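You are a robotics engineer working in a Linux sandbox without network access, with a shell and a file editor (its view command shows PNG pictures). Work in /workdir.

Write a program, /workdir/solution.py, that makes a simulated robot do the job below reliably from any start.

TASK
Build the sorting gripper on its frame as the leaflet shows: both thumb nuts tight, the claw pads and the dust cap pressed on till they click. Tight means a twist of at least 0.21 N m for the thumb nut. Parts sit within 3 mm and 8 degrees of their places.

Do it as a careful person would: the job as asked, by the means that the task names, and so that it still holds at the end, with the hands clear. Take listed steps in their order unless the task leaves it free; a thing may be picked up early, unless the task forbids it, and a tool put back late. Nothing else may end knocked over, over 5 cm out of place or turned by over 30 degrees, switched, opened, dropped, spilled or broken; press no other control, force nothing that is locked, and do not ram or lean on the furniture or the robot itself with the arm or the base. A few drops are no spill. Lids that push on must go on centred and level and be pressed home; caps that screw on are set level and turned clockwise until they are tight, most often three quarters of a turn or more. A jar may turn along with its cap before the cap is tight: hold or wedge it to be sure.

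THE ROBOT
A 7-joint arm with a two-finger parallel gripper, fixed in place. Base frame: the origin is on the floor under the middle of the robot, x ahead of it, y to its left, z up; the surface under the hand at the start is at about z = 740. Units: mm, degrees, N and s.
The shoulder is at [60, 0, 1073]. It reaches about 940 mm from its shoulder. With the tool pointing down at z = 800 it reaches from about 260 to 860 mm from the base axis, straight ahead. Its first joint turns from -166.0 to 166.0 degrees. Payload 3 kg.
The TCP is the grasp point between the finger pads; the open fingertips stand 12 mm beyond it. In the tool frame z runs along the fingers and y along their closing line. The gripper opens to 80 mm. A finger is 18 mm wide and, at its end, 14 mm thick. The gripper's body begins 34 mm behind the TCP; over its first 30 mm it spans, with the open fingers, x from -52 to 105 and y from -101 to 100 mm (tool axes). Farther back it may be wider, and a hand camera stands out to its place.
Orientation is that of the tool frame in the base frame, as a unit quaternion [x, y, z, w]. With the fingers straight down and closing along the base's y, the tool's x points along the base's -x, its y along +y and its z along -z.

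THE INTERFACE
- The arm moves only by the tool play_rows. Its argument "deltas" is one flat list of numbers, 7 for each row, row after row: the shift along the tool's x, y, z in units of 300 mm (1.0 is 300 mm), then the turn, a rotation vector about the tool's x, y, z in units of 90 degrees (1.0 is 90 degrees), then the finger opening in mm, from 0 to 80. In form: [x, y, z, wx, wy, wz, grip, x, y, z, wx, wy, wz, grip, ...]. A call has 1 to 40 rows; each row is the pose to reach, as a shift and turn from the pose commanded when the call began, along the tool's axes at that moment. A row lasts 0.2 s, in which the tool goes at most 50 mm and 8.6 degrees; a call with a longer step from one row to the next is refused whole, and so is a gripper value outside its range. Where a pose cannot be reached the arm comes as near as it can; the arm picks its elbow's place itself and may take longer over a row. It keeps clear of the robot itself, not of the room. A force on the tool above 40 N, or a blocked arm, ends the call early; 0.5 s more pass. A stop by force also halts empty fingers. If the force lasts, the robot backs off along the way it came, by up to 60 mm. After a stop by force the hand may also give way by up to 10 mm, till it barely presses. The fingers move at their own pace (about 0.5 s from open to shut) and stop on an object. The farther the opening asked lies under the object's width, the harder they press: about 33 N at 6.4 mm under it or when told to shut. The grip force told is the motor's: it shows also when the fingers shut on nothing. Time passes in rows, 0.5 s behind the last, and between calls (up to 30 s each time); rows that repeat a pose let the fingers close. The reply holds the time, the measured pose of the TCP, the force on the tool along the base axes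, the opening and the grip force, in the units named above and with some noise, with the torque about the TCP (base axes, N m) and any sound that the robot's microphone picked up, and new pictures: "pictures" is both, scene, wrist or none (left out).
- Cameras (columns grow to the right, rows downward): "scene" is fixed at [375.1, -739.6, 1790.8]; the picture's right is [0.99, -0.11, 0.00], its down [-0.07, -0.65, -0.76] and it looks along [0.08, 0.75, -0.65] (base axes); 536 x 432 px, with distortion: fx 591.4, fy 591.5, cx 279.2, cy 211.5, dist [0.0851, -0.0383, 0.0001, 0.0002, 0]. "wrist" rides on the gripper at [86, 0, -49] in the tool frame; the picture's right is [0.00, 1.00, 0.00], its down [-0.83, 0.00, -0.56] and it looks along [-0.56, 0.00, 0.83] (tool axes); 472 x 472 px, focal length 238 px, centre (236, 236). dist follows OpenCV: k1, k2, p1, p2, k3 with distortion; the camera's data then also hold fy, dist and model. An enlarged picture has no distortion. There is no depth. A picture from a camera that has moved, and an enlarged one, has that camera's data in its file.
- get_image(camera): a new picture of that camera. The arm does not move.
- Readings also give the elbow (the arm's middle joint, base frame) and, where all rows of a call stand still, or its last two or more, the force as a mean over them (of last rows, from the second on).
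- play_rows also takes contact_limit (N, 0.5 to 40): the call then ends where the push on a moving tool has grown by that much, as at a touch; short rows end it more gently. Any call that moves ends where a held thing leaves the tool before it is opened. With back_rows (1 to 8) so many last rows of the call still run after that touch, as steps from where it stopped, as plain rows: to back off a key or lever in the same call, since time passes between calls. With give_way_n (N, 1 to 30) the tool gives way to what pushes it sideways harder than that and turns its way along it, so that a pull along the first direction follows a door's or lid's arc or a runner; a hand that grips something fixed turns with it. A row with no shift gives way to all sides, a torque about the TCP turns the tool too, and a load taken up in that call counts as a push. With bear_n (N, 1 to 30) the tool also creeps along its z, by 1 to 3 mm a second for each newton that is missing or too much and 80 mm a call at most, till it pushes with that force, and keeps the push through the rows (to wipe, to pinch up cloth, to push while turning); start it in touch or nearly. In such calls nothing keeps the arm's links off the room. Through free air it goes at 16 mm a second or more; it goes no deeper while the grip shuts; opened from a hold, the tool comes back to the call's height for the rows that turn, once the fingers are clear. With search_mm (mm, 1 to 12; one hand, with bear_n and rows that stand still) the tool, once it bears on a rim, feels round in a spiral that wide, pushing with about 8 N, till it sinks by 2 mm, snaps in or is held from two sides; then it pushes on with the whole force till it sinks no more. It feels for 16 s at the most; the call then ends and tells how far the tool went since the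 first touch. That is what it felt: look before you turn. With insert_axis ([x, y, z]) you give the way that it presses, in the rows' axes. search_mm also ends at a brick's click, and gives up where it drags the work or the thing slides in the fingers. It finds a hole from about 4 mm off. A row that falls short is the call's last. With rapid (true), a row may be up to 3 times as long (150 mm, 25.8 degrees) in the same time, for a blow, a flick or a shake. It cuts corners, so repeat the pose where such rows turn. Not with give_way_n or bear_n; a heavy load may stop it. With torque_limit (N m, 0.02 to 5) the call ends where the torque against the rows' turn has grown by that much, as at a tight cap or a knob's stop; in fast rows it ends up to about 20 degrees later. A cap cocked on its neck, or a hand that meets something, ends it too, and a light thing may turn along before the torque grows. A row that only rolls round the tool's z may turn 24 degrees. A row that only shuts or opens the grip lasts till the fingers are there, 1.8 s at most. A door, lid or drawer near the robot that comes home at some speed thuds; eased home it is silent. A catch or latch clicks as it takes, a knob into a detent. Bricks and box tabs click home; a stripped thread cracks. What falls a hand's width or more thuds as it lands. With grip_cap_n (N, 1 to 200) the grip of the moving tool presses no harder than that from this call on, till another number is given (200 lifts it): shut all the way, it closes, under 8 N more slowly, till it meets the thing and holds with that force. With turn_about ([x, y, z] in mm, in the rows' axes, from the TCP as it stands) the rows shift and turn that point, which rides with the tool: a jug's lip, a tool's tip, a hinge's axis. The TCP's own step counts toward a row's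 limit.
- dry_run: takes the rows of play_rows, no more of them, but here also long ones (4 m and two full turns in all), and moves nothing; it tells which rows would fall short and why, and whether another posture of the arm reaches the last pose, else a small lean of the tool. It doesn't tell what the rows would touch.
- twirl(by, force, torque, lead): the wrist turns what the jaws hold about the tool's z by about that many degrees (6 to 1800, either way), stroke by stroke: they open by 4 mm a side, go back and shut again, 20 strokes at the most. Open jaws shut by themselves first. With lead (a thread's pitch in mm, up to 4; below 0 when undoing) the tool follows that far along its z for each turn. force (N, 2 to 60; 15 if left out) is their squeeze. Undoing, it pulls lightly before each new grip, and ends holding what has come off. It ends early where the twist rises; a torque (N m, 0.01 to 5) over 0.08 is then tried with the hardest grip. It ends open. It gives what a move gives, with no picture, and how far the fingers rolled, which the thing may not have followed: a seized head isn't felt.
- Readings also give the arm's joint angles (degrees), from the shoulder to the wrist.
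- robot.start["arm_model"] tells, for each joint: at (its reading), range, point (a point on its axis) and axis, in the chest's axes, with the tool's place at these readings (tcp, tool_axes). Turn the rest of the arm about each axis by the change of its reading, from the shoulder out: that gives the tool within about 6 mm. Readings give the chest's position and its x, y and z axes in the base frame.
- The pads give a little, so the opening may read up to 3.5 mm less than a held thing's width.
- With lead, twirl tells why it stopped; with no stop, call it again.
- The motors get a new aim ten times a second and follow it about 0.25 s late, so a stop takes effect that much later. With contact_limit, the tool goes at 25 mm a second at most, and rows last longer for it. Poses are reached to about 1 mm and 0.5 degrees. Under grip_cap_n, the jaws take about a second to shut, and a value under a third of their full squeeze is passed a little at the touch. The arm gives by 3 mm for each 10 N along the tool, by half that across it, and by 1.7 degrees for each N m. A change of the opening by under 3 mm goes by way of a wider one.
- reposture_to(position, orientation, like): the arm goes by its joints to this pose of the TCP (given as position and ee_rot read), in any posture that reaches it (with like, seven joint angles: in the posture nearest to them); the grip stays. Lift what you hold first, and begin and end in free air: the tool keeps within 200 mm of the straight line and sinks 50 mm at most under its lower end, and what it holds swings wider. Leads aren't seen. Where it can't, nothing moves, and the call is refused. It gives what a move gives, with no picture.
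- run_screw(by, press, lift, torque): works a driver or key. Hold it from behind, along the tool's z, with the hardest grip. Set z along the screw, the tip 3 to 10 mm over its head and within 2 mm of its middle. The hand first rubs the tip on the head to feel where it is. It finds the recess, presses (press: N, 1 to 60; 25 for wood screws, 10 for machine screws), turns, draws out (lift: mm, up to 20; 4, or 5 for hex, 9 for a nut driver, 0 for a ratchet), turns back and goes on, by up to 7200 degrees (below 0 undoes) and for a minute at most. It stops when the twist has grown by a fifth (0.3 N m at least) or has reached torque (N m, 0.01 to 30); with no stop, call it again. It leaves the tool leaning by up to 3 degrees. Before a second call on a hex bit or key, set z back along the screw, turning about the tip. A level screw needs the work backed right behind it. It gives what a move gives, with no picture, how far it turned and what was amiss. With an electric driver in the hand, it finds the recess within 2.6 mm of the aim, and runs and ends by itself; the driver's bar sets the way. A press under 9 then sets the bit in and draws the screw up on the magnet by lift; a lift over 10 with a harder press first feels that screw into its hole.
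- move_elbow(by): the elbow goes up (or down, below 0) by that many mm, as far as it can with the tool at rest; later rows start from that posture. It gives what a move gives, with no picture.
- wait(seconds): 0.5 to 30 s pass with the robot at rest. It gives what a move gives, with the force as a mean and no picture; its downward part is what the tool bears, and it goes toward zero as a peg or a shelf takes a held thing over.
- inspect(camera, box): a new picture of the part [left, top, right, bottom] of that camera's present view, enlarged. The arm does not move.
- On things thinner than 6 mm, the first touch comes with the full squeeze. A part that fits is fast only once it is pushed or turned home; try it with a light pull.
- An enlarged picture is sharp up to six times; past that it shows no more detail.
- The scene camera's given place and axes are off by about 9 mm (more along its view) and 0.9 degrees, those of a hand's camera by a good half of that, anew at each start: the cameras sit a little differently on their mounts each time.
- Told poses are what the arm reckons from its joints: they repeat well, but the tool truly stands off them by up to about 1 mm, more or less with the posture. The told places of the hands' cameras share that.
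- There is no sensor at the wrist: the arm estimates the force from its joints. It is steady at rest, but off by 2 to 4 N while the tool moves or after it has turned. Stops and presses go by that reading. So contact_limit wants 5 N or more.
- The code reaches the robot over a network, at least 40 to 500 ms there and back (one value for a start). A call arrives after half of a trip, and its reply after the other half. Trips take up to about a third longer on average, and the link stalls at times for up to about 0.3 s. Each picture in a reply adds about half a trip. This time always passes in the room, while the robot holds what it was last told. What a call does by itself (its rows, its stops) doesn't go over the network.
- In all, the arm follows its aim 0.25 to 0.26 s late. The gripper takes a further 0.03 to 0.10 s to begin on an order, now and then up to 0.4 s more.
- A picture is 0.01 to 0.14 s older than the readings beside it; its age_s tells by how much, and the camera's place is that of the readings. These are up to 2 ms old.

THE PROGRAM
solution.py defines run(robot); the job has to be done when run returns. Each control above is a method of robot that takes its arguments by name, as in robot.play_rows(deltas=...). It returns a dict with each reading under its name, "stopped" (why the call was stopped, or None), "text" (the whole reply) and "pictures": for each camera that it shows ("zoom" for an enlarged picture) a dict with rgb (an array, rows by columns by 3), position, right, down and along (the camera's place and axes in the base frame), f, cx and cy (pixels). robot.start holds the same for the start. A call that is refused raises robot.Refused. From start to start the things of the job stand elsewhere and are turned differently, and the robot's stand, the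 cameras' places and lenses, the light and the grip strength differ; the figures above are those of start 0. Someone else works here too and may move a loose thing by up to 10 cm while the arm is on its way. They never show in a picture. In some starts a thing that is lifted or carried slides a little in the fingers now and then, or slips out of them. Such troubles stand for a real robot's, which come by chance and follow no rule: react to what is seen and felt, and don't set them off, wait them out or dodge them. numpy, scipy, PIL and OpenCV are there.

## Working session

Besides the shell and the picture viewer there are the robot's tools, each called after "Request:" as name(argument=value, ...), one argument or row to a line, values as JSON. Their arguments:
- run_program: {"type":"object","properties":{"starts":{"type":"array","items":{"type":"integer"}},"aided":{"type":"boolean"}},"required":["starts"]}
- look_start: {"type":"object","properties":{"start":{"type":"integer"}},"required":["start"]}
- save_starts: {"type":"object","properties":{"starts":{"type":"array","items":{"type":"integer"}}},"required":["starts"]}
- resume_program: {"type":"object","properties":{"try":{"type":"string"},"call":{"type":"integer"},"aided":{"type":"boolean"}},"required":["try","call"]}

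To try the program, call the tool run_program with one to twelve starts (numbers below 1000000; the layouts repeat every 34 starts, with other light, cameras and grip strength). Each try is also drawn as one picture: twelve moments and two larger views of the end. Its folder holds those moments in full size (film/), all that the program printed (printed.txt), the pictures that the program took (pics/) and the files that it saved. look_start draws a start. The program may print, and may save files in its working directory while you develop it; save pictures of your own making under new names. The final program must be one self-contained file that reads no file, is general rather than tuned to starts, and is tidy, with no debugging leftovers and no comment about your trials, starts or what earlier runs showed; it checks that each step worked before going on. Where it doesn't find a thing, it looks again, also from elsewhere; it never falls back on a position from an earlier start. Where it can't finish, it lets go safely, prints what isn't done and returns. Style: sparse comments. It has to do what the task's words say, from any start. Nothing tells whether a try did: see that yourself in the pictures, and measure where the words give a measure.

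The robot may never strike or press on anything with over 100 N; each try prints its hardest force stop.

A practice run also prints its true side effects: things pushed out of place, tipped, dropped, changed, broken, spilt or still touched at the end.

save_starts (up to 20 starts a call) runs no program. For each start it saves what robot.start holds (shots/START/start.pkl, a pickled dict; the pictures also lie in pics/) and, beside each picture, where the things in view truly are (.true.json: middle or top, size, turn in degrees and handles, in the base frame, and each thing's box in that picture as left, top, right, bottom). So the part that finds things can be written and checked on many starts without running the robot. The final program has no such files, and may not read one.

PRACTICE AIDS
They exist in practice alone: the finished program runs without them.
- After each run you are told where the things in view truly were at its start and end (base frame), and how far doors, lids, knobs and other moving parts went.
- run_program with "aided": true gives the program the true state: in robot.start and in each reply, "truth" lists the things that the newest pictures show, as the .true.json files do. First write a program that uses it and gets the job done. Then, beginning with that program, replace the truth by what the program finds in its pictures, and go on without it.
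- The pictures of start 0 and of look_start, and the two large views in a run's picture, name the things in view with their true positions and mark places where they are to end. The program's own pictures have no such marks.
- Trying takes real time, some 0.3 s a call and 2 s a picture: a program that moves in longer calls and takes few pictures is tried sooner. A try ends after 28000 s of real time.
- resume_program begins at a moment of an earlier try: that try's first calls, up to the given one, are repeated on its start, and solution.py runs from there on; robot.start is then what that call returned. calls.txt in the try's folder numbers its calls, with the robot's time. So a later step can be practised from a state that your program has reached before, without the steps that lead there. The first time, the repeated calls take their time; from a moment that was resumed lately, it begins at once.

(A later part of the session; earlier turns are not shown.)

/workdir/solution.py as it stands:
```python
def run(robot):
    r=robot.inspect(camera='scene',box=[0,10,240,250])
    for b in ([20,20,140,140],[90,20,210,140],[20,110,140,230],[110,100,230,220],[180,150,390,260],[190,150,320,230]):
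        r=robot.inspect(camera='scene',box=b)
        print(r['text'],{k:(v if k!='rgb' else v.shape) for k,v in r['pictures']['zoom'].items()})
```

View /tmp/a.png

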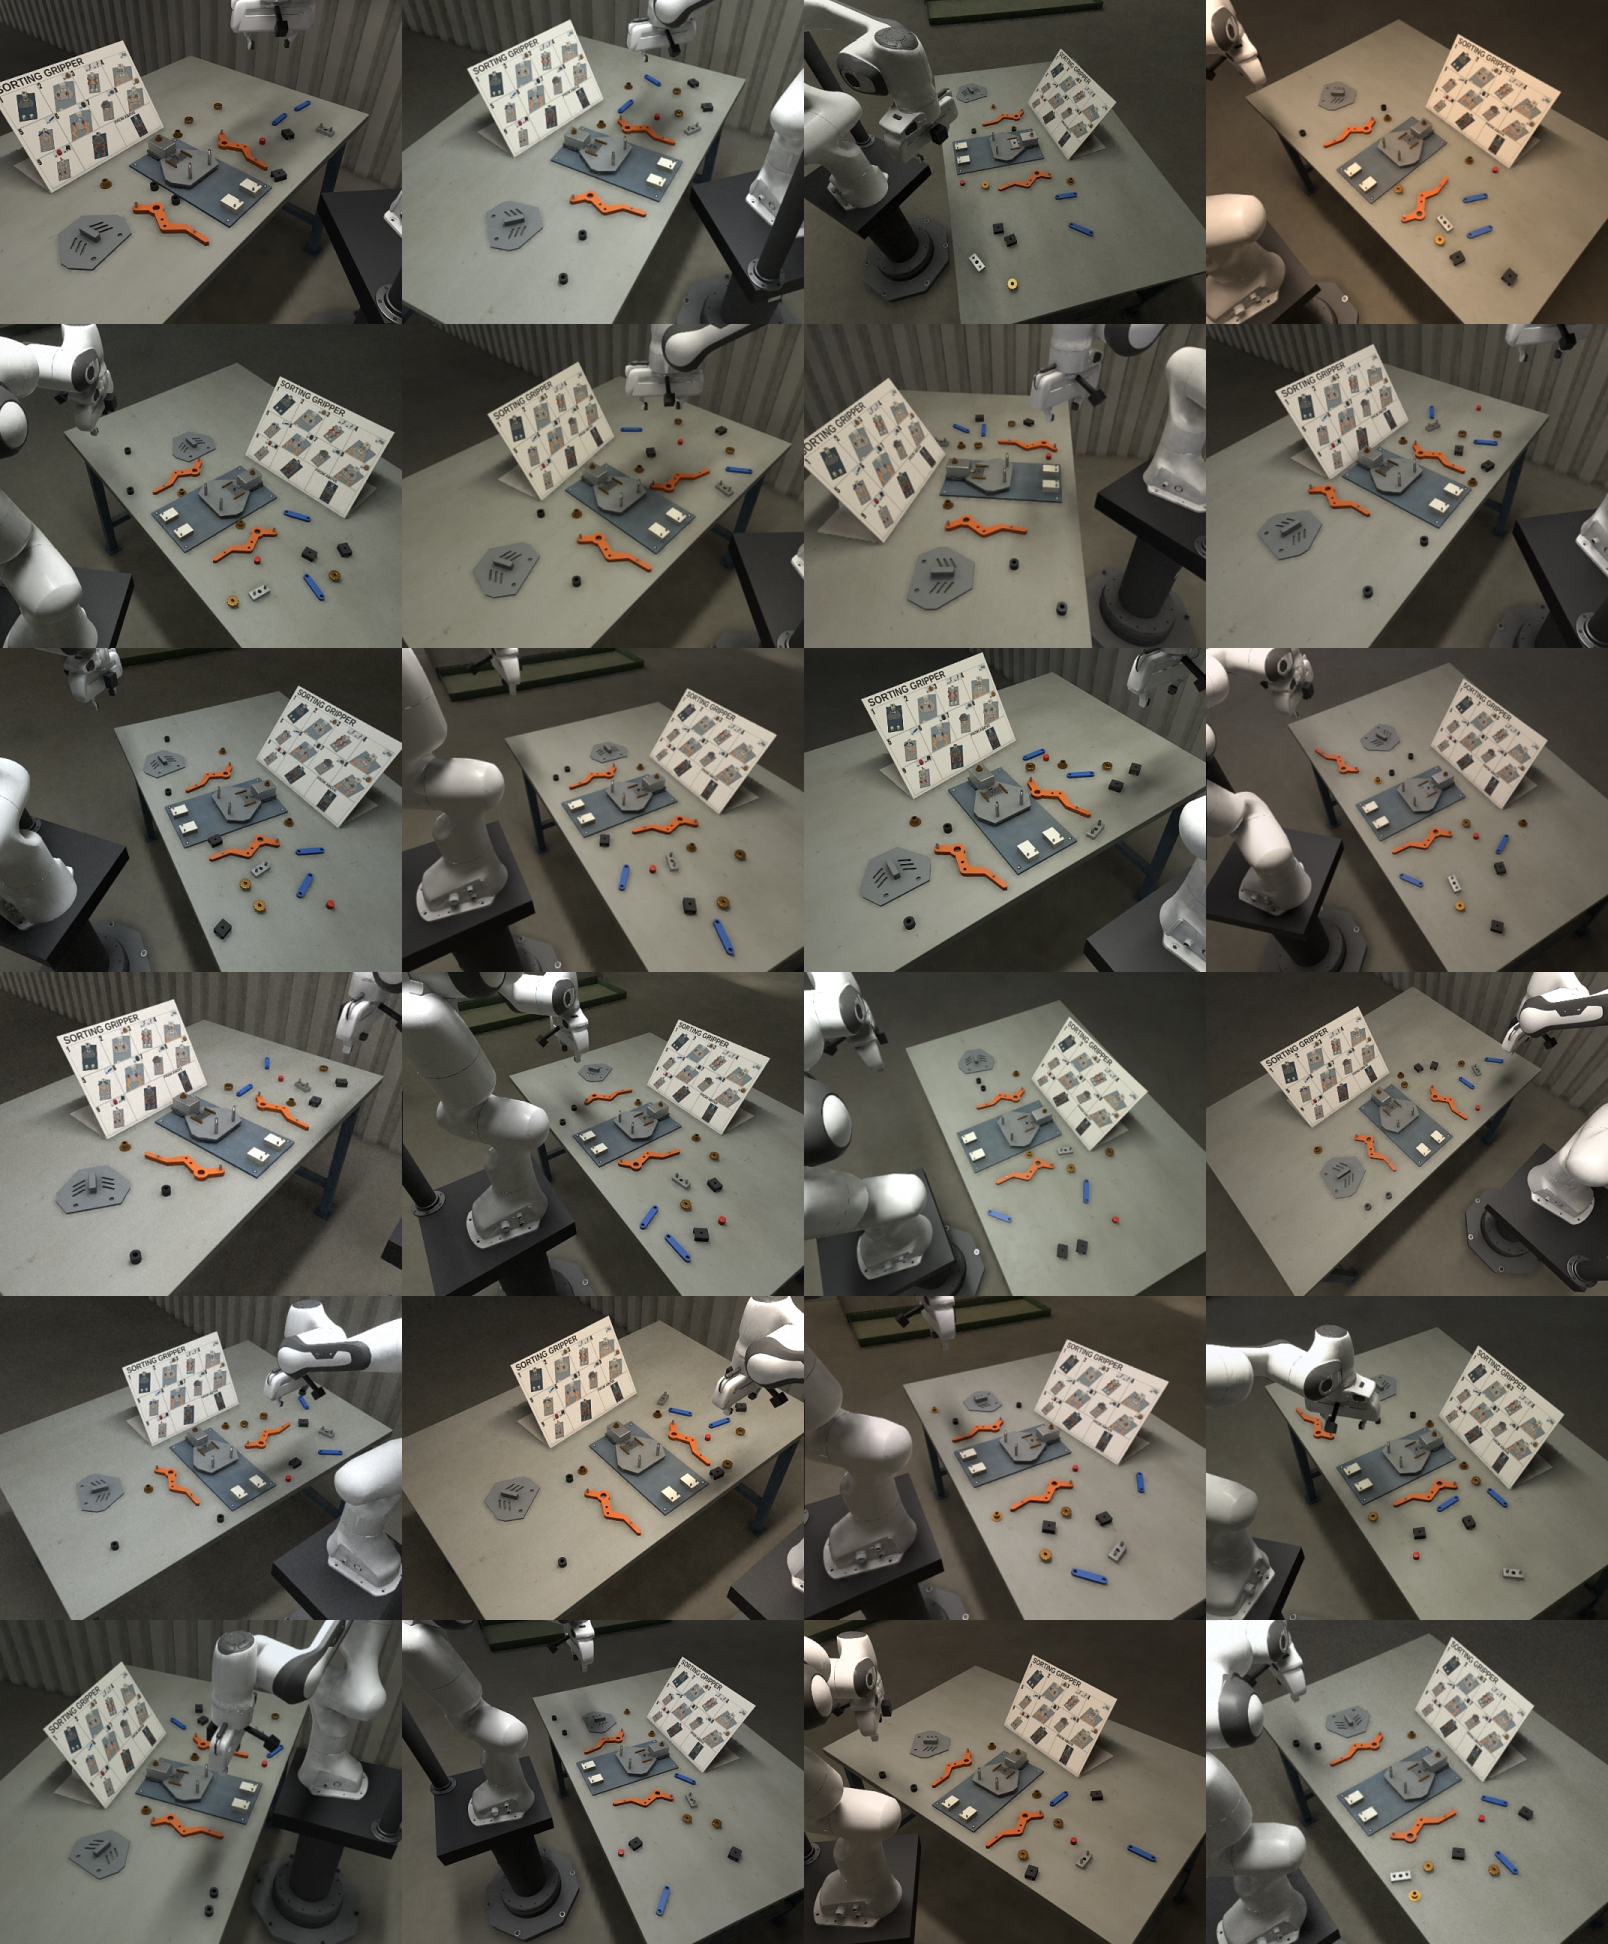

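Request:
run_program(
  starts=[8],
  aided=true,
)

```text
start 8: the program ran to its end; ended at 2 s after 7 calls; force stops 0; side effects: none; picture: runs/003_start8/film.png
truly, at the start (base frame, mm): flanged bush middle [441.0, 580.0, 749.0], turned 71.0 degrees; left claw middle [320.0, 461.0, 755.0], turned -25.0 degrees; drive link middle [589.0, 24.0, 745.0], turned 70.0 degrees; post spacer middle [352.0, 710.0, 749.0], turned 132.0 degrees; flanged bush middle [706.0, 346.0, 749.0], turned 123.0 degrees; right claw middle [579.0, 245.0, 755.0], turned -57.0 degrees; drive link middle [768.0, 238.0, 745.0], turned -92.0 degrees; post spacer middle [147.0, 527.0, 749.0], turned 77.0 degrees; drive yoke middle [647.0, 166.0, 755.0], turned -94.0 degrees; cover plate middle [219.0, 660.0, 754.0], turned -133.0 degrees; claw pad middle [776.0, 24.0, 749.0], turned 178.0 degrees; thumb nut middle [458.0, 143.0, 748.0], turned -107.0 degrees; claw pad middle [721.0, -112.0, 749.0], turned -127.0 degrees; thumb nut middle [723.0, 74.0, 748.0], turned 119.0 degrees; dust cap middle [647.0, -115.0, 748.0], turned 111.0 degrees; leaflet middle [664.0, 593.0, 873.0], turned -45.0 degrees
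truly, at the end (base frame, mm): flanged bush middle [441.0, 580.0, 749.0], turned 71.0 degrees; left claw middle [320.0, 461.0, 755.0], turned -25.0 degrees; drive link middle [589.0, 24.0, 745.0], turned 70.0 degrees; post spacer middle [352.0, 710.0, 749.0], turned 132.0 degrees; flanged bush middle [706.0, 346.0, 749.0], turned 123.0 degrees; right claw middle [579.0, 245.0, 755.0], turned -57.0 degrees; drive link middle [768.0, 238.0, 745.0], turned -92.0 degrees; post spacer middle [147.0, 527.0, 749.0], turned 77.0 degrees; drive yoke middle [647.0, 166.0, 755.0], turned -94.0 degrees; cover plate middle [219.0, 660.0, 754.0], turned -133.0 degrees; claw pad middle [776.0, 24.0, 749.0], turned 178.0 degrees; thumb nut middle [458.0, 143.0, 748.0], turned -107.0 degrees; claw pad middle [721.0, -112.0, 749.0], turned -127.0 degrees; thumb nut middle [723.0, 74.0, 748.0], turned 119.0 degrees; dust cap middle [647.0, -115.0, 748.0], turned 111.0 degrees; leaflet middle [664.0, 593.0, 873.0], turned -45.0 degrees
3.67 times; it has an f, cx and cy of its own {'position': array([-258.5,  746.9, 1421.5]), 'right': array([-0.4432, -0.8964,  0.    ]), 'down': array([-0.59  ,  0.2917, -0.7528]), 'along': array([ 0.6749, -0.3337, -0.6582]), 'f': 1799.1, 'cx': 985.0, 'cy': 690.7, 'age_s': 0.048, 'rgb': (434, 536, 3)}
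3.67 times; it has an f, cx and cy of its own {'position': array([-258.5,  746.9, 1421.5]), 'right': array([-0.4432, -0.8964,  0.    ]), 'down': array([-0.59  ,  0.2917, -0.7528]), 'along': array([ 0.6749, -0.3337, -0.6582]), 'f': 1796.6, 'cx': 735.4, 'cy': 692.4, 'age_s': 0.087, 'rgb': (434, 536, 3)}
3.65 times; it has an f, cx and cy of its own {'position': array([-258.5,  746.9, 1421.5]), 'right': array([-0.4432, -0.8964,  0.    ]), 'down': array([-0.59  ,  0.2917, -0.7528]), 'along': array([ 0.6749, -0.3337, -0.6582]), 'f': 1789.3, 'cx': 983.3, 'cy': 366.9, 'age_s': 0.089, 'rgb': (434, 536, 3)}
3.64 times; it has an f, cx and cy of its own {'position': array([-258.5,  746.9, 1421.5]), 'right': array([-0.4432, -0.8964,  0.    ]), 'down': array([-0.59  ,  0.2917, -0.7528]), 'along': array([ 0.6749, -0.3337, -0.6582]), 'f': 1782.0, 'cx': 661.5, 'cy': 403.0, 'age_s': 0.071, 'rgb': (434, 536, 3)}
2.56 times; it has an f, cx and cy of its own {'position': array([-258.5,  746.9, 1421.5]), 'right': array([-0.4432, -0.8964,  0.    ]), 'down': array([-0.59  ,  0.2917, -0.7528]), 'along': array([ 0.6749, -0.3337, -0.6582]), 'f': 1256.2, 'cx': 253.1, 'cy': 233.4, 'age_s': 0.063, 'rgb': (434, 536, 3)}
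4.13 times; it has an f, cx and cy of its own {'position': array([-258.5,  746.9, 1421.5]), 'right': array([-0.4432, -0.8964,  0.    ]), 'down': array([-0.59  ,  0.2917, -0.7528]), 'along': array([ 0.6749, -0.3337, -0.6582]), 'f': 2025.6, 'cx': 367.5, 'cy': 305.4, 'age_s': 0.092, 'rgb': (434, 536, 3)}
```

```bash
cd /workdir; ls runs/003_start8/ runs/003_start8/pics; cat runs/003_start8/calls.txt; cat > mont.py <<'E'
import sys,cv2,numpy as np
def mont(files,cols,out='/tmp/a.png',scale=1.0,label=True):
    ims=[cv2.imread(f) if isinstance(f,str) else f for f in files]
    ims=[cv2.resize(i,None,fx=scale,fy=scale,interpolation=cv2.INTER_AREA if scale<1 else cv2.INTER_CUBIC) for i in ims]
    h=max(i.shape[0] for i in ims);w=max(i.shape[1] for i in ims)
    rows=(len(ims)+cols-1)//cols
    M=np.zeros((rows*h,cols*w,3),np.uint8)
    for k,i in enumerate(ims):
        i=i.copy()
        if label and isinstance(files[k],str): cv2.putText(i,files[k].split('/')[-1][:-4],(3,12),0,0.4,(0,255,255),1)
        M[k//cols*h:k//cols*h+i.shape[0],k%cols*w:k%cols*w+i.shape[1]]=i
    cv2.imwrite(out,M)
if __name__=='__main__':
    mont(sys.argv[3:],int(sys.argv[1]),scale=float(sys.argv[2]))
E
python3 mont.py 3 1 $(ls runs/003_start8/pics/*zoom*.png | tail -6)
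```

```text
runs/003_start8/:
calls.txt
film
film.png
pics
printed.txt
solution.py

runs/003_start8/pics:
000_scene.json
000_scene.png
000_wrist.json
000_wrist.png
001_zoom.json
001_zoom.png
002_zoom.json
002_zoom.png
003_zoom.json
003_zoom.png
004_zoom.json
004_zoom.png
005_zoom.json
005_zoom.png
006_zoom.json
006_zoom.png
007_zoom.json
007_zoom.png
1 0.1 s inspect
2 0.3 s inspect
3 0.6 s inspect
4 0.8 s inspect
5 1.1 s inspect
6 1.4 s inspect
7 1.6 s inspect
```

View /tmp/a.png

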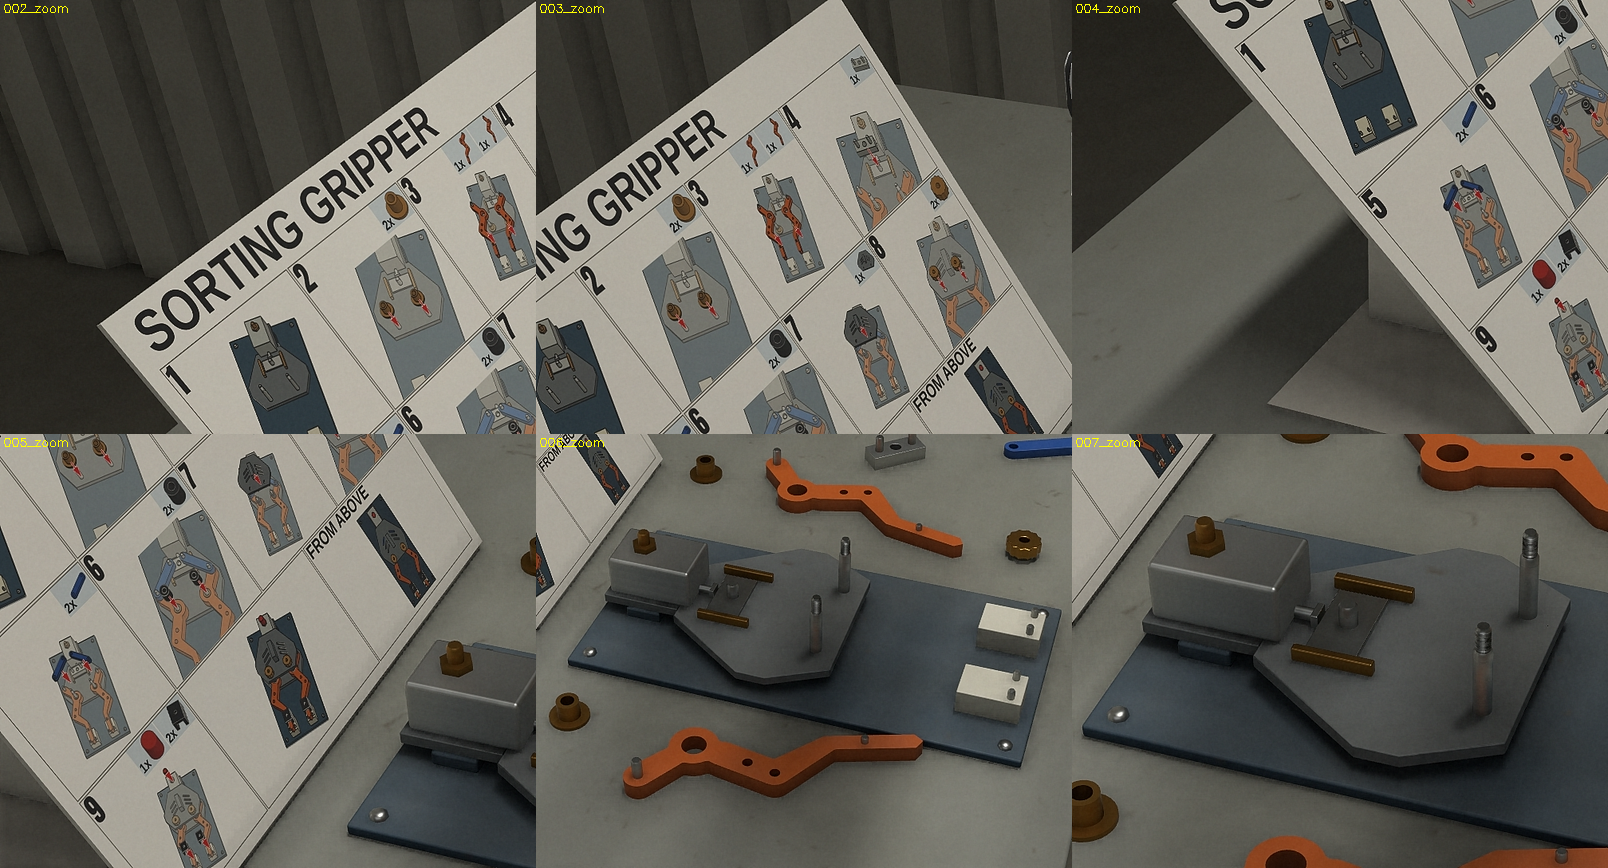

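```bash
cd /workdir; mkdir -p dev; cat > dev/base0.py <<'E'
import numpy as np, cv2, pickle
from scipy.spatial.transform import Rotation as Rot

def down(yaw):
    c,s=np.cos(np.radians(yaw)),np.sin(np.radians(yaw))
    return np.array([[-c,-s,0],[-s,c,0],[0,0,-1.]]).T
CAM=np.array([86.,0,-49])
class Arm:
    def __init__(s,robot):
        s.r=robot; s.last=robot.start; s.sync(); s.g=80.
    def sync(s):
        s.p=np.array(s.last['position'],float); s.R=Rot.from_quat(s.last['ee_rot']).as_matrix()
    def go(s,p=None,R=None,g=None,step=40,ang=8,hold=0,**kw):
        p=s.p if p is None else np.array(p,float); R=s.R if R is None else R
        g=s.g if g is None else g
        d=s.R.T@(p-s.p); w=Rot.from_matrix(s.R.T@R).as_rotvec(degrees=True)
        n=int(max(1,np.ceil(np.linalg.norm(d)/step),np.ceil(np.linalg.norm(w)/ang)))
        rows=[]
        for k in list(range(1,n+1))+[n]*hold:
            rows+=list(d*k/n/300)+list(w*k/n/90)+[g]
        s.last=s.r.play_rows(deltas=[float(x) for x in rows],**kw)
        s.p,s.R,s.g=p,R,g
        if s.last['stopped']:
            print('STOP',s.last['stopped']); s.sync()
        return s.last
def proj(c,P):
    d=np.asarray(P,float)-c['position']; z=d@c['along']
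    return np.stack([c['cx']+c['f']*(d@c['right'])/z,c['cy']+c['f']*(d@c['down'])/z],-1)
E
cat dev/base0.py > solution.py; cat >> solution.py <<'E'
def run(robot):
    a=Arm(robot)
    R=down(45)@Rot.from_euler('y',-20,degrees=True).as_matrix()
    n=np.array([-.707*.81,-.707*.81,.59])
    c=np.array([664,593,873.])+n*330+[0,0,60]
    r=a.go(c-R@CAM,R,pictures='both'); print(r['text']); print(r.keys()); print(r.get('truth'))
    cam=r['pictures']['wrist']
    u=np.array([.707,-.707,0]); v=np.array([.707*.59,.707*.59,.81])
    for j in (1,0,-1):
        for i in (-1.5,-.5,.5,1.5):
            q=proj(cam,np.array([664,593,873.])+u*i*101+v*(j*92-16))
            robot.inspect(camera='wrist',box=[int(q[0]-42),int(q[1]-42),int(q[0]+42),int(q[1]+42)])
    for yaw in (45,):
        R=down(yaw)@Rot.from_euler('y',34,degrees=True).as_matrix()
        r=a.go(np.array([450,370,1050])-R@CAM,R,pictures='both'); print(r['text'])
E
```

```text
(no output)
```

Request:
run_program(
  starts=[8],
  aided=true,
)

```text
start 8: the program ran to its end; ended at 8 s after 14 calls; force stops 0; side effects: none; picture: runs/004_start8/film.png
truly, at the start (base frame, mm): flanged bush middle [441.0, 580.0, 749.0], turned 71.0 degrees; left claw middle [320.0, 461.0, 755.0], turned -25.0 degrees; drive link middle [589.0, 24.0, 745.0], turned 70.0 degrees; post spacer middle [352.0, 710.0, 749.0], turned 132.0 degrees; flanged bush middle [706.0, 346.0, 749.0], turned 123.0 degrees; right claw middle [579.0, 245.0, 755.0], turned -57.0 degrees; drive link middle [768.0, 238.0, 745.0], turned -92.0 degrees; post spacer middle [147.0, 527.0, 749.0], turned 77.0 degrees; drive yoke middle [647.0, 166.0, 755.0], turned -94.0 degrees; cover plate middle [219.0, 660.0, 754.0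], turned -133.0 degrees; claw pad middle [776.0, 24.0, 749.0], turned 178.0 degrees; thumb nut middle [458.0, 143.0, 748.0], turned -107.0 degrees; claw pad middle [721.0, -112.0, 749.0], turned -127.0 degrees; thumb nut middle [723.0, 74.0, 748.0], turned 119.0 degrees; dust cap middle [647.0, -115.0, 748.0], turned 111.0 degrees; leaflet middle [664.0, 593.0, 873.0], turned -45.0 degrees
truly, at the end (base frame, mm): flanged bush middle [441.0, 580.0, 749.0], turned 71.0 degrees; left claw middle [320.0, 461.0, 755.0], turned -25.0 degrees; drive link middle [589.0, 24.0, 745.0], turned 70.0 degrees; post spacer middle [352.0, 710.0, 749.0], turned 132.0 degrees; flanged bush middle [706.0, 346.0, 749.0], turned 123.0 degrees; right claw middle [579.0, 245.0, 755.0], turned -57.0 degrees; drive link middle [768.0, 238.0, 745.0], turned -92.0 degrees; post spacer middle [147.0, 527.0, 749.0], turned 77.0 degrees; drive yoke middle [647.0, 166.0, 755.0], turned -94.0 degrees; cover plate middle [219.0, 660.0, 754.0], turned -133.0 degrees; claw pad middle [776.0, 24.0, 749.0], turned 178.0 degrees; thumb nut middle [458.0, 143.0, 748.0], turned -107.0 degrees; claw pad middle [721.0, -112.0, 749.0], turned -127.0 degrees; thumb nut middle [723.0, 74.0, 748.0], turned 119.0 degrees; dust cap middle [647.0, -115.0, 748.0], turned 111.0 degrees; leaflet middle [664.0, 593.0, 873.0], turned -45.0 degrees
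entre': [320.0, 461.0, 755.0], 'size': [61.0, 223.0, 30.0], 'yaw': -25.0, 'tilt': 0, 'foot_top_z': [740.0, 770.0]}, {'name': 'drive link', 'centre': [589.0, 24.0, 745.0], 'size': [87.0, 18.0, 10.0], 'yaw': 70.0, 'tilt': 0, 'foot_top_z': [740.0, 750.0]}, {'name': 'post spacer', 'centre': [352.0, 710.0, 749.0], 'size': [23.0, 23.0, 17.0], 'yaw': 132.0, 'tilt': 0, 'foot_top_z': [740.0, 757.0]}, {'name': 'flanged bush', 'centre': [706.0, 346.0, 749.0], 'size': [32.0, 32.0, 18.0], 'yaw': 123.0, 'tilt': 0, 'foot_top_z': [740.0, 758.0]}, {'name': 'right claw', 'centre': [579.0, 245.0, 755.0], 'size': [61.0, 223.0, 30.0], 'yaw': -57.0, 'tilt': 0, 'foot_top_z': [740.0, 770.0]}, {'name': 'drive link', 'centre': [768.0, 238.0, 745.0], 'size': [87.0, 18.0, 10.0], 'yaw': -92.0, 'tilt': 0, 'foot_top_z': [740.0, 750.0]}, {'name': 'post spacer', 'centre': [147.0, 527.0, 749.0], 'size': [23.0, 23.0, 17.0], 'yaw': 77.0, 'tilt': 0, 'foot_top_z': [740.0, 757.0]}, {'name': 'drive yoke', 'centre': [647.0, 166.0, 755.0], 'size': [56.0, 24.0, 30.0], 'yaw': -94.0, 'tilt': 0, 'foot_top_z': [740.0, 770.0]}, {'name': 'cover plate', 'centre': [219.0, 660.0, 754.0], 'size': [170.0, 142.0, 28.0], 'yaw': -133.0, 'tilt': 0, 'foot_top_z': [740.0, 768.0]}, {'name': 'claw pad', 'centre': [776.0, 24.0, 749.0], 'size': [29.0, 36.0, 19.0], 'yaw': 178.0, 'tilt': 0, 'foot_top_z': [740.0, 759.0]}, {'name': 'thumb nut', 'centre': [458.0, 143.0, 748.0], 'size': [32.0, 32.0, 16.0], 'yaw': -107.0, 'tilt': 0, 'foot_top_z': [740.0, 756.0]}, {'name': 'claw pad', 'centre': [721.0, -112.0, 749.0], 'size': [29.0, 36.0, 19.0], 'yaw': -127.0, 'tilt': 0, 'foot_top_z': [740.0, 759.0]}, {'name': 'thumb nut', 'centre': [723.0, 74.0, 748.0], 'size': [32.0, 32.0, 16.0], 'yaw': 119.0, 'tilt': 0, 'foot_top_z': [740.0, 756.0]}, {'name':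 'dust cap', 'centre': [647.0, -115.0, 748.0], 'size': [19.0, 19.0, 17.0], 'yaw': 111.0, 'tilt': 0, 'foot_top_z': [740.0, 757.0]}, {'name': 'leaflet', 'centre': [664.0, 593.0, 873.0], 'size': [420.0, 193.0, 265.0], 'yaw': -45.0, 'tilt': 0, 'foot_top_z': [740.0, 1005.0]}]
clock: 7.3
position: [480.9, 401.0, 962.4]
ee_rot: [-0.368, 0.883, -0.112, -0.269]
contact_force: [-0.7, 1.4, 2.1]
moment: [-0.15, -0.08, 0.31]
grip_width: 80.1
grip_force: 0.0
joint angles: [42.7, 34.1, 1.5, 83.6, -1.4, 96.2, -0.8]
elbow: [239.1, 167.9, 1288.0]
joints allow a turn about the tool's z of: [130.0, -220.0]
chest position: [-0.0, -0.1, 1073.1]
chest axes: [[1.0, 0.0, 0.0], [0.0, 1.0, 0.0], [0.0, 0.0, 1.0]]
```

```bash
cd /workdir; head -c 1200 runs/004_start8/printed.txt; python3 mont.py 4 1 $(ls runs/004_start8/pics/*zoom*.png|head -11) runs/004_start8/pics/014_wrist.png
```

```text
clock: 2.0
position: [544.4, 472.4, 1111.3]
ee_rot: [-0.378, 0.91, 0.065, 0.16]
contact_force: [-1.4, 0.8, 1.1]
moment: [-0.16, -0.04, -0.12]
grip_width: 80.1
grip_force: 0.0
joint angles: [43.2, 11.1, 1.1, 104.5, 0.0, 44.5, -0.7]
elbow: [162.2, 97.9, 1367.0]
joints allow a turn about the tool's z of: [120.0, -210.0]
chest position: [-0.0, -0.2, 1073.1]
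chest axes: [[1.0, 0.0, -0.0001], [0.0, 1.0, 0.0001], [0.0001, -0.0001, 1.0]]
dict_keys(['stopped', 'text', 'clock', 'position', 'ee_rot', 'contact_force', 'moment', 'grip_width', 'grip_force', 'joint angles', 'elbow', "joints allow a turn about the tool's z of", 'chest position', 'chest axes', 'truth', 'pictures'])
[{'name': 'flanged bush', 'centre': [441.0, 580.0, 749.0], 'size': [32.0, 32.0, 18.0], 'yaw': 71.0, 'tilt': 0, 'foot_top_z': [740.0, 758.0]}, {'name': 'left claw', 'centre': [320.0, 461.0, 755.0], 'size': [61.0, 223.0, 30.0], 'yaw': -25.0, 'tilt': 0, 'foot_top_z': [740.0, 770.0]}, {'name': 'drive link', 'centre': [589.0, 24.0, 745.0], 'size': [87.0, 18.0, 10.0], 'yaw': 70.0, 'tilt': 0, 'foot_top_z': [740.0, 750.0]}, {'name': 'post spacer', 'centre': [352.0, 710.0, 749.0], 'size': [23.0, 23.0, 17.0], 'yaw': 132.0, 'tilt':
```

View /tmp/a.png

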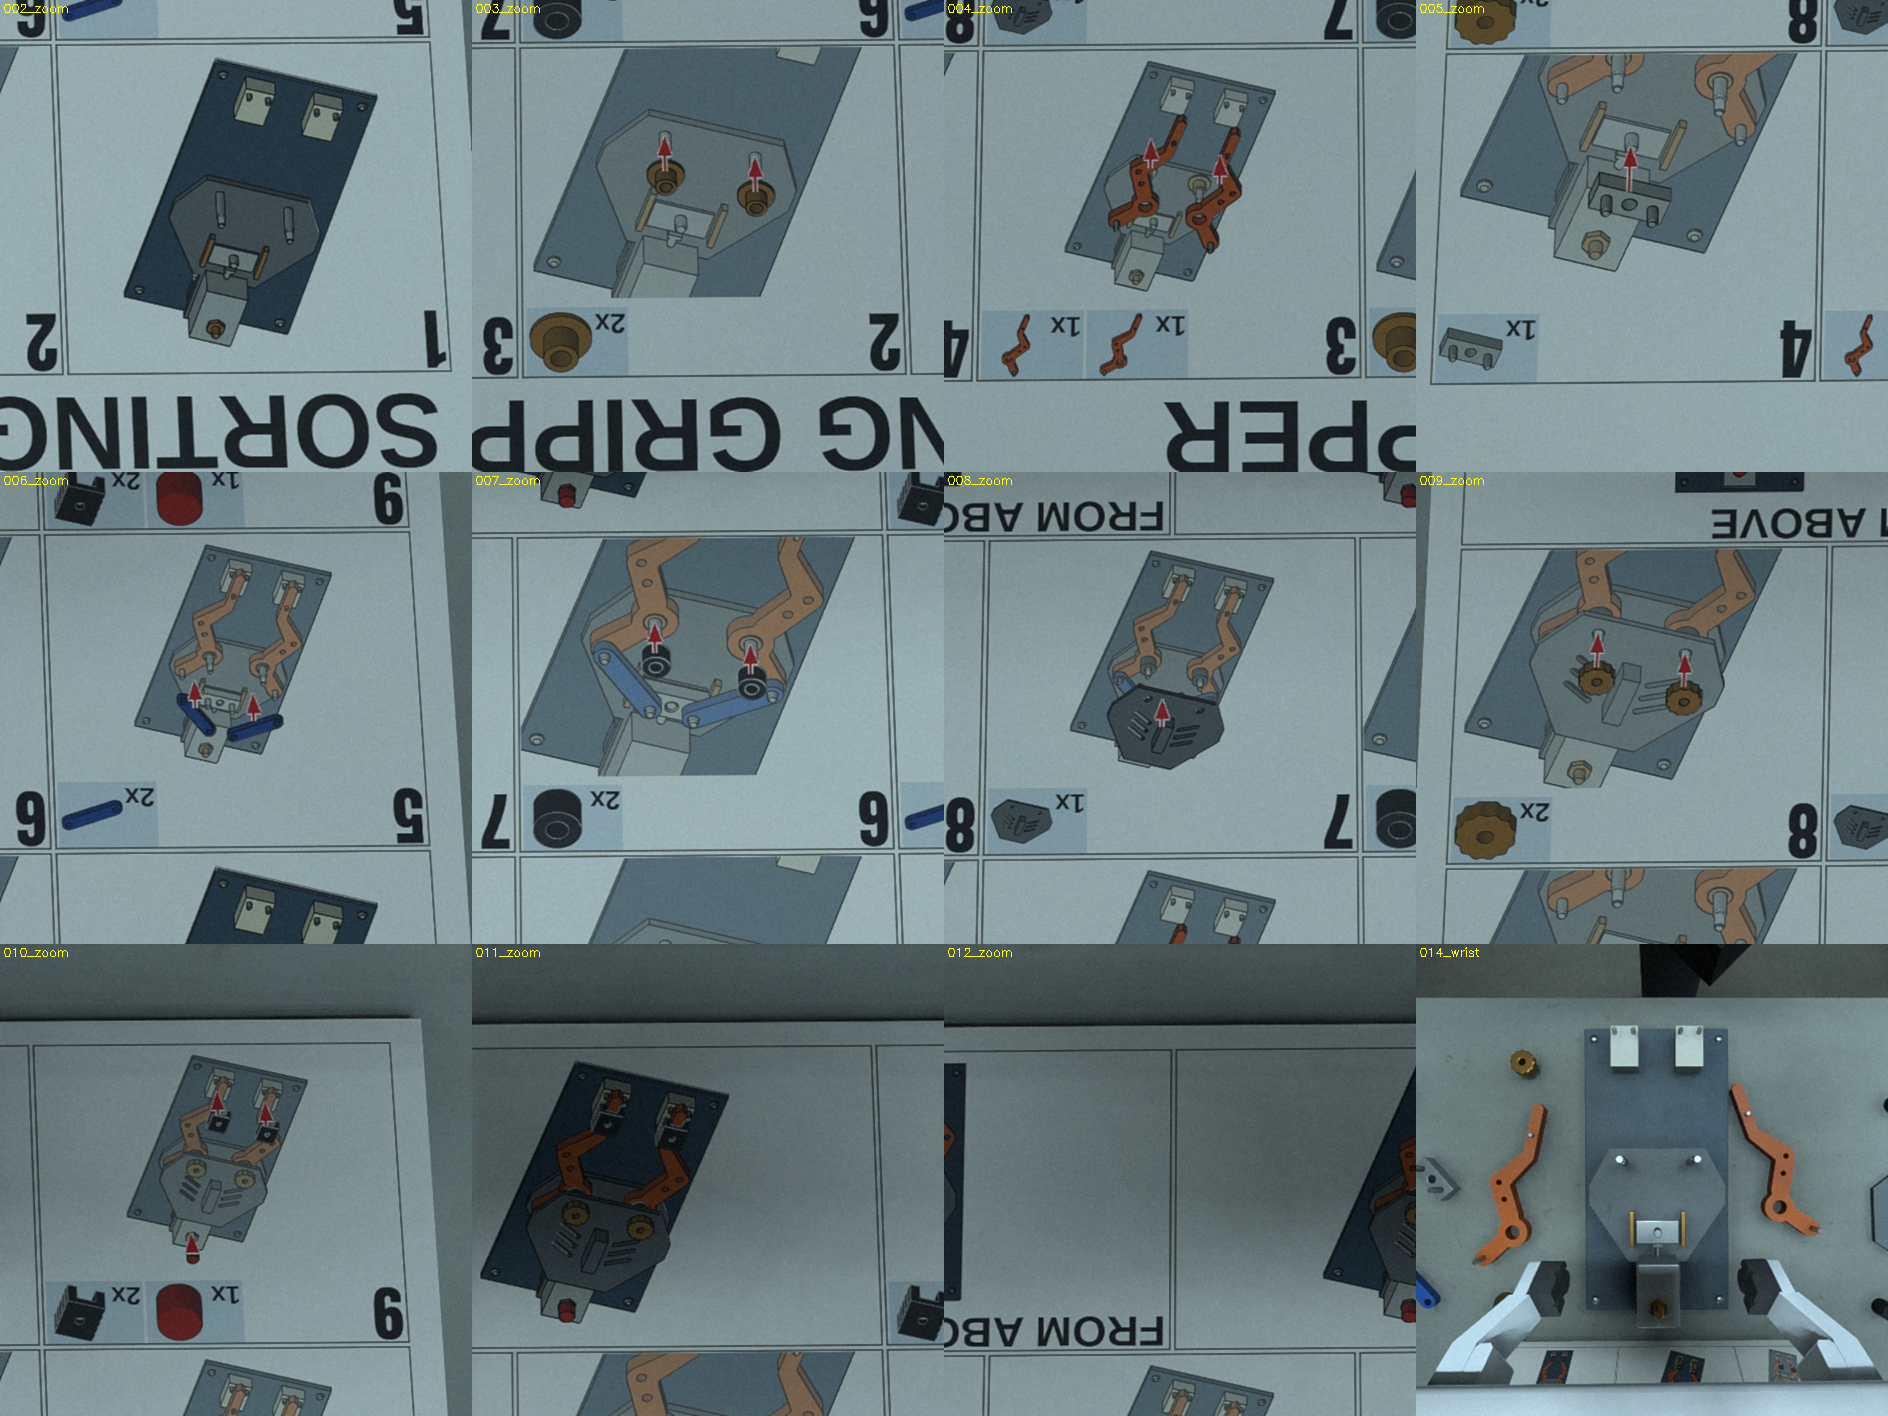

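```bash
cd /workdir; cat dev/base0.py > solution.py; cat >> solution.py <<'E'
def zoom(robot,cam,P,half):
    q=proj(cam,P); h=max(20,half*cam['f']/((np.array(P)-cam['position'])@cam['along']))
    try:
        return robot.inspect(camera='wrist',box=[int(q[0]-h),int(q[1]-h),int(q[0]+h),int(q[1]+h)])
    except robot.Refused as e: print('ref',e)
def run(robot):
    a=Arm(robot)
    R=down(45)@Rot.from_euler('y',-10,degrees=True).as_matrix()
    n=np.array([-.707*.81,-.707*.81,.59])
    u=np.array([.707,-.707,0]); v=np.array([.707*.59,.707*.59,.81])
    L=np.array([664,593,873.])
    for i in (-1.5,-.65,.3):
        c=L+u*i*101+v*(-100)
        r=a.go(c+n*170+[0,0,60]-R@CAM,R,pictures='wrist')
        cam=r['pictures']['wrist']
        zoom(robot,cam,c,45)
        zoom(robot,cam,c+(v*35+u*15 if i<-1 else -v*20),22)
    R=down(45)
    for P,h in (((776,24,749),30),((721,-112,749),30),((647,166,755),40),((458,143,748),25),((647,-115,748),20),((147,527,749),20),((706,346,749),25),((589,24,745),50),((219,660,754),100)):
        a.go([a.p[0],a.p[1],960],R)
        r=a.go(np.array(P)+[0,0,110]+R[:,0]*30,R,pictures='wrist')
        zoom(robot,r['pictures']['wrist'],P,h)
E
cat > clean.sh <<'E'
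E
```

```text
(no output)
```

Request:
run_program(
  starts=[8],
)

```text
start 8: the program ran to its end; ended at 50 s after 36 calls; force stops 0; side effects: none; picture: runs/005_start8/film.png
truly, at the start (base frame, mm): flanged bush middle [441.0, 580.0, 749.0], turned 71.0 degrees; left claw middle [320.0, 461.0, 755.0], turned -25.0 degrees; drive link middle [589.0, 24.0, 745.0], turned 70.0 degrees; post spacer middle [352.0, 710.0, 749.0], turned 132.0 degrees; flanged bush middle [706.0, 346.0, 749.0], turned 123.0 degrees; right claw middle [579.0, 245.0, 755.0], turned -57.0 degrees; drive link middle [768.0, 238.0, 745.0], turned -92.0 degrees; post spacer middle [147.0, 527.0, 749.0], turned 77.0 degrees; drive yoke middle [647.0, 166.0, 755.0], turned -94.0 degrees; cover plate middle [219.0, 660.0, 754.0], turned -133.0 degrees; claw pad middle [776.0, 24.0, 749.0], turned 178.0 degrees; thumb nut middle [458.0, 143.0, 748.0], turned -107.0 degrees; claw pad middle [721.0, -112.0, 749.0], turned -127.0 degrees; thumb nut middle [723.0, 74.0, 748.0], turned 119.0 degrees; dust cap middle [647.0, -115.0, 748.0], turned 111.0 degrees; leaflet middle [664.0, 593.0, 873.0], turned -45.0 degrees
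truly, at the end (base frame, mm): flanged bush middle [441.0, 580.0, 749.0], turned 71.0 degrees; left claw middle [320.0, 461.0, 755.0], turned -25.0 degrees; drive link middle [589.0, 24.0, 745.0], turned 70.0 degrees; post spacer middle [352.0, 710.0, 749.0], turned 132.0 degrees; right claw middle [579.0, 245.0, 755.0], turned -57.0 degrees; drive link middle [768.0, 238.0, 745.0], turned -92.0 degrees; post spacer middle [147.0, 527.0, 749.0], turned 77.0 degrees; cover plate middle [219.0, 660.0, 754.0], turned -133.0 degrees; thumb nut middle [458.0, 143.0, 748.0], turned -107.0 degrees; claw pad middle [721.0, -112.0, 749.0], turned -127.0 degrees; dust cap middle [647.0, -115.0, 748.0], turned 111.0 degrees
```

```bash
cd /workdir; python3 -c "
from mont import *
import glob
f=sorted(glob.glob('runs/005*/pics/*zoom.png'))
g=lambda x:(255*(cv2.imread(x)/255.)**.55).astype('uint8')[::-1,::-1]
mont([g(x) for x in f],4)
"
```

```text
(no output)
```

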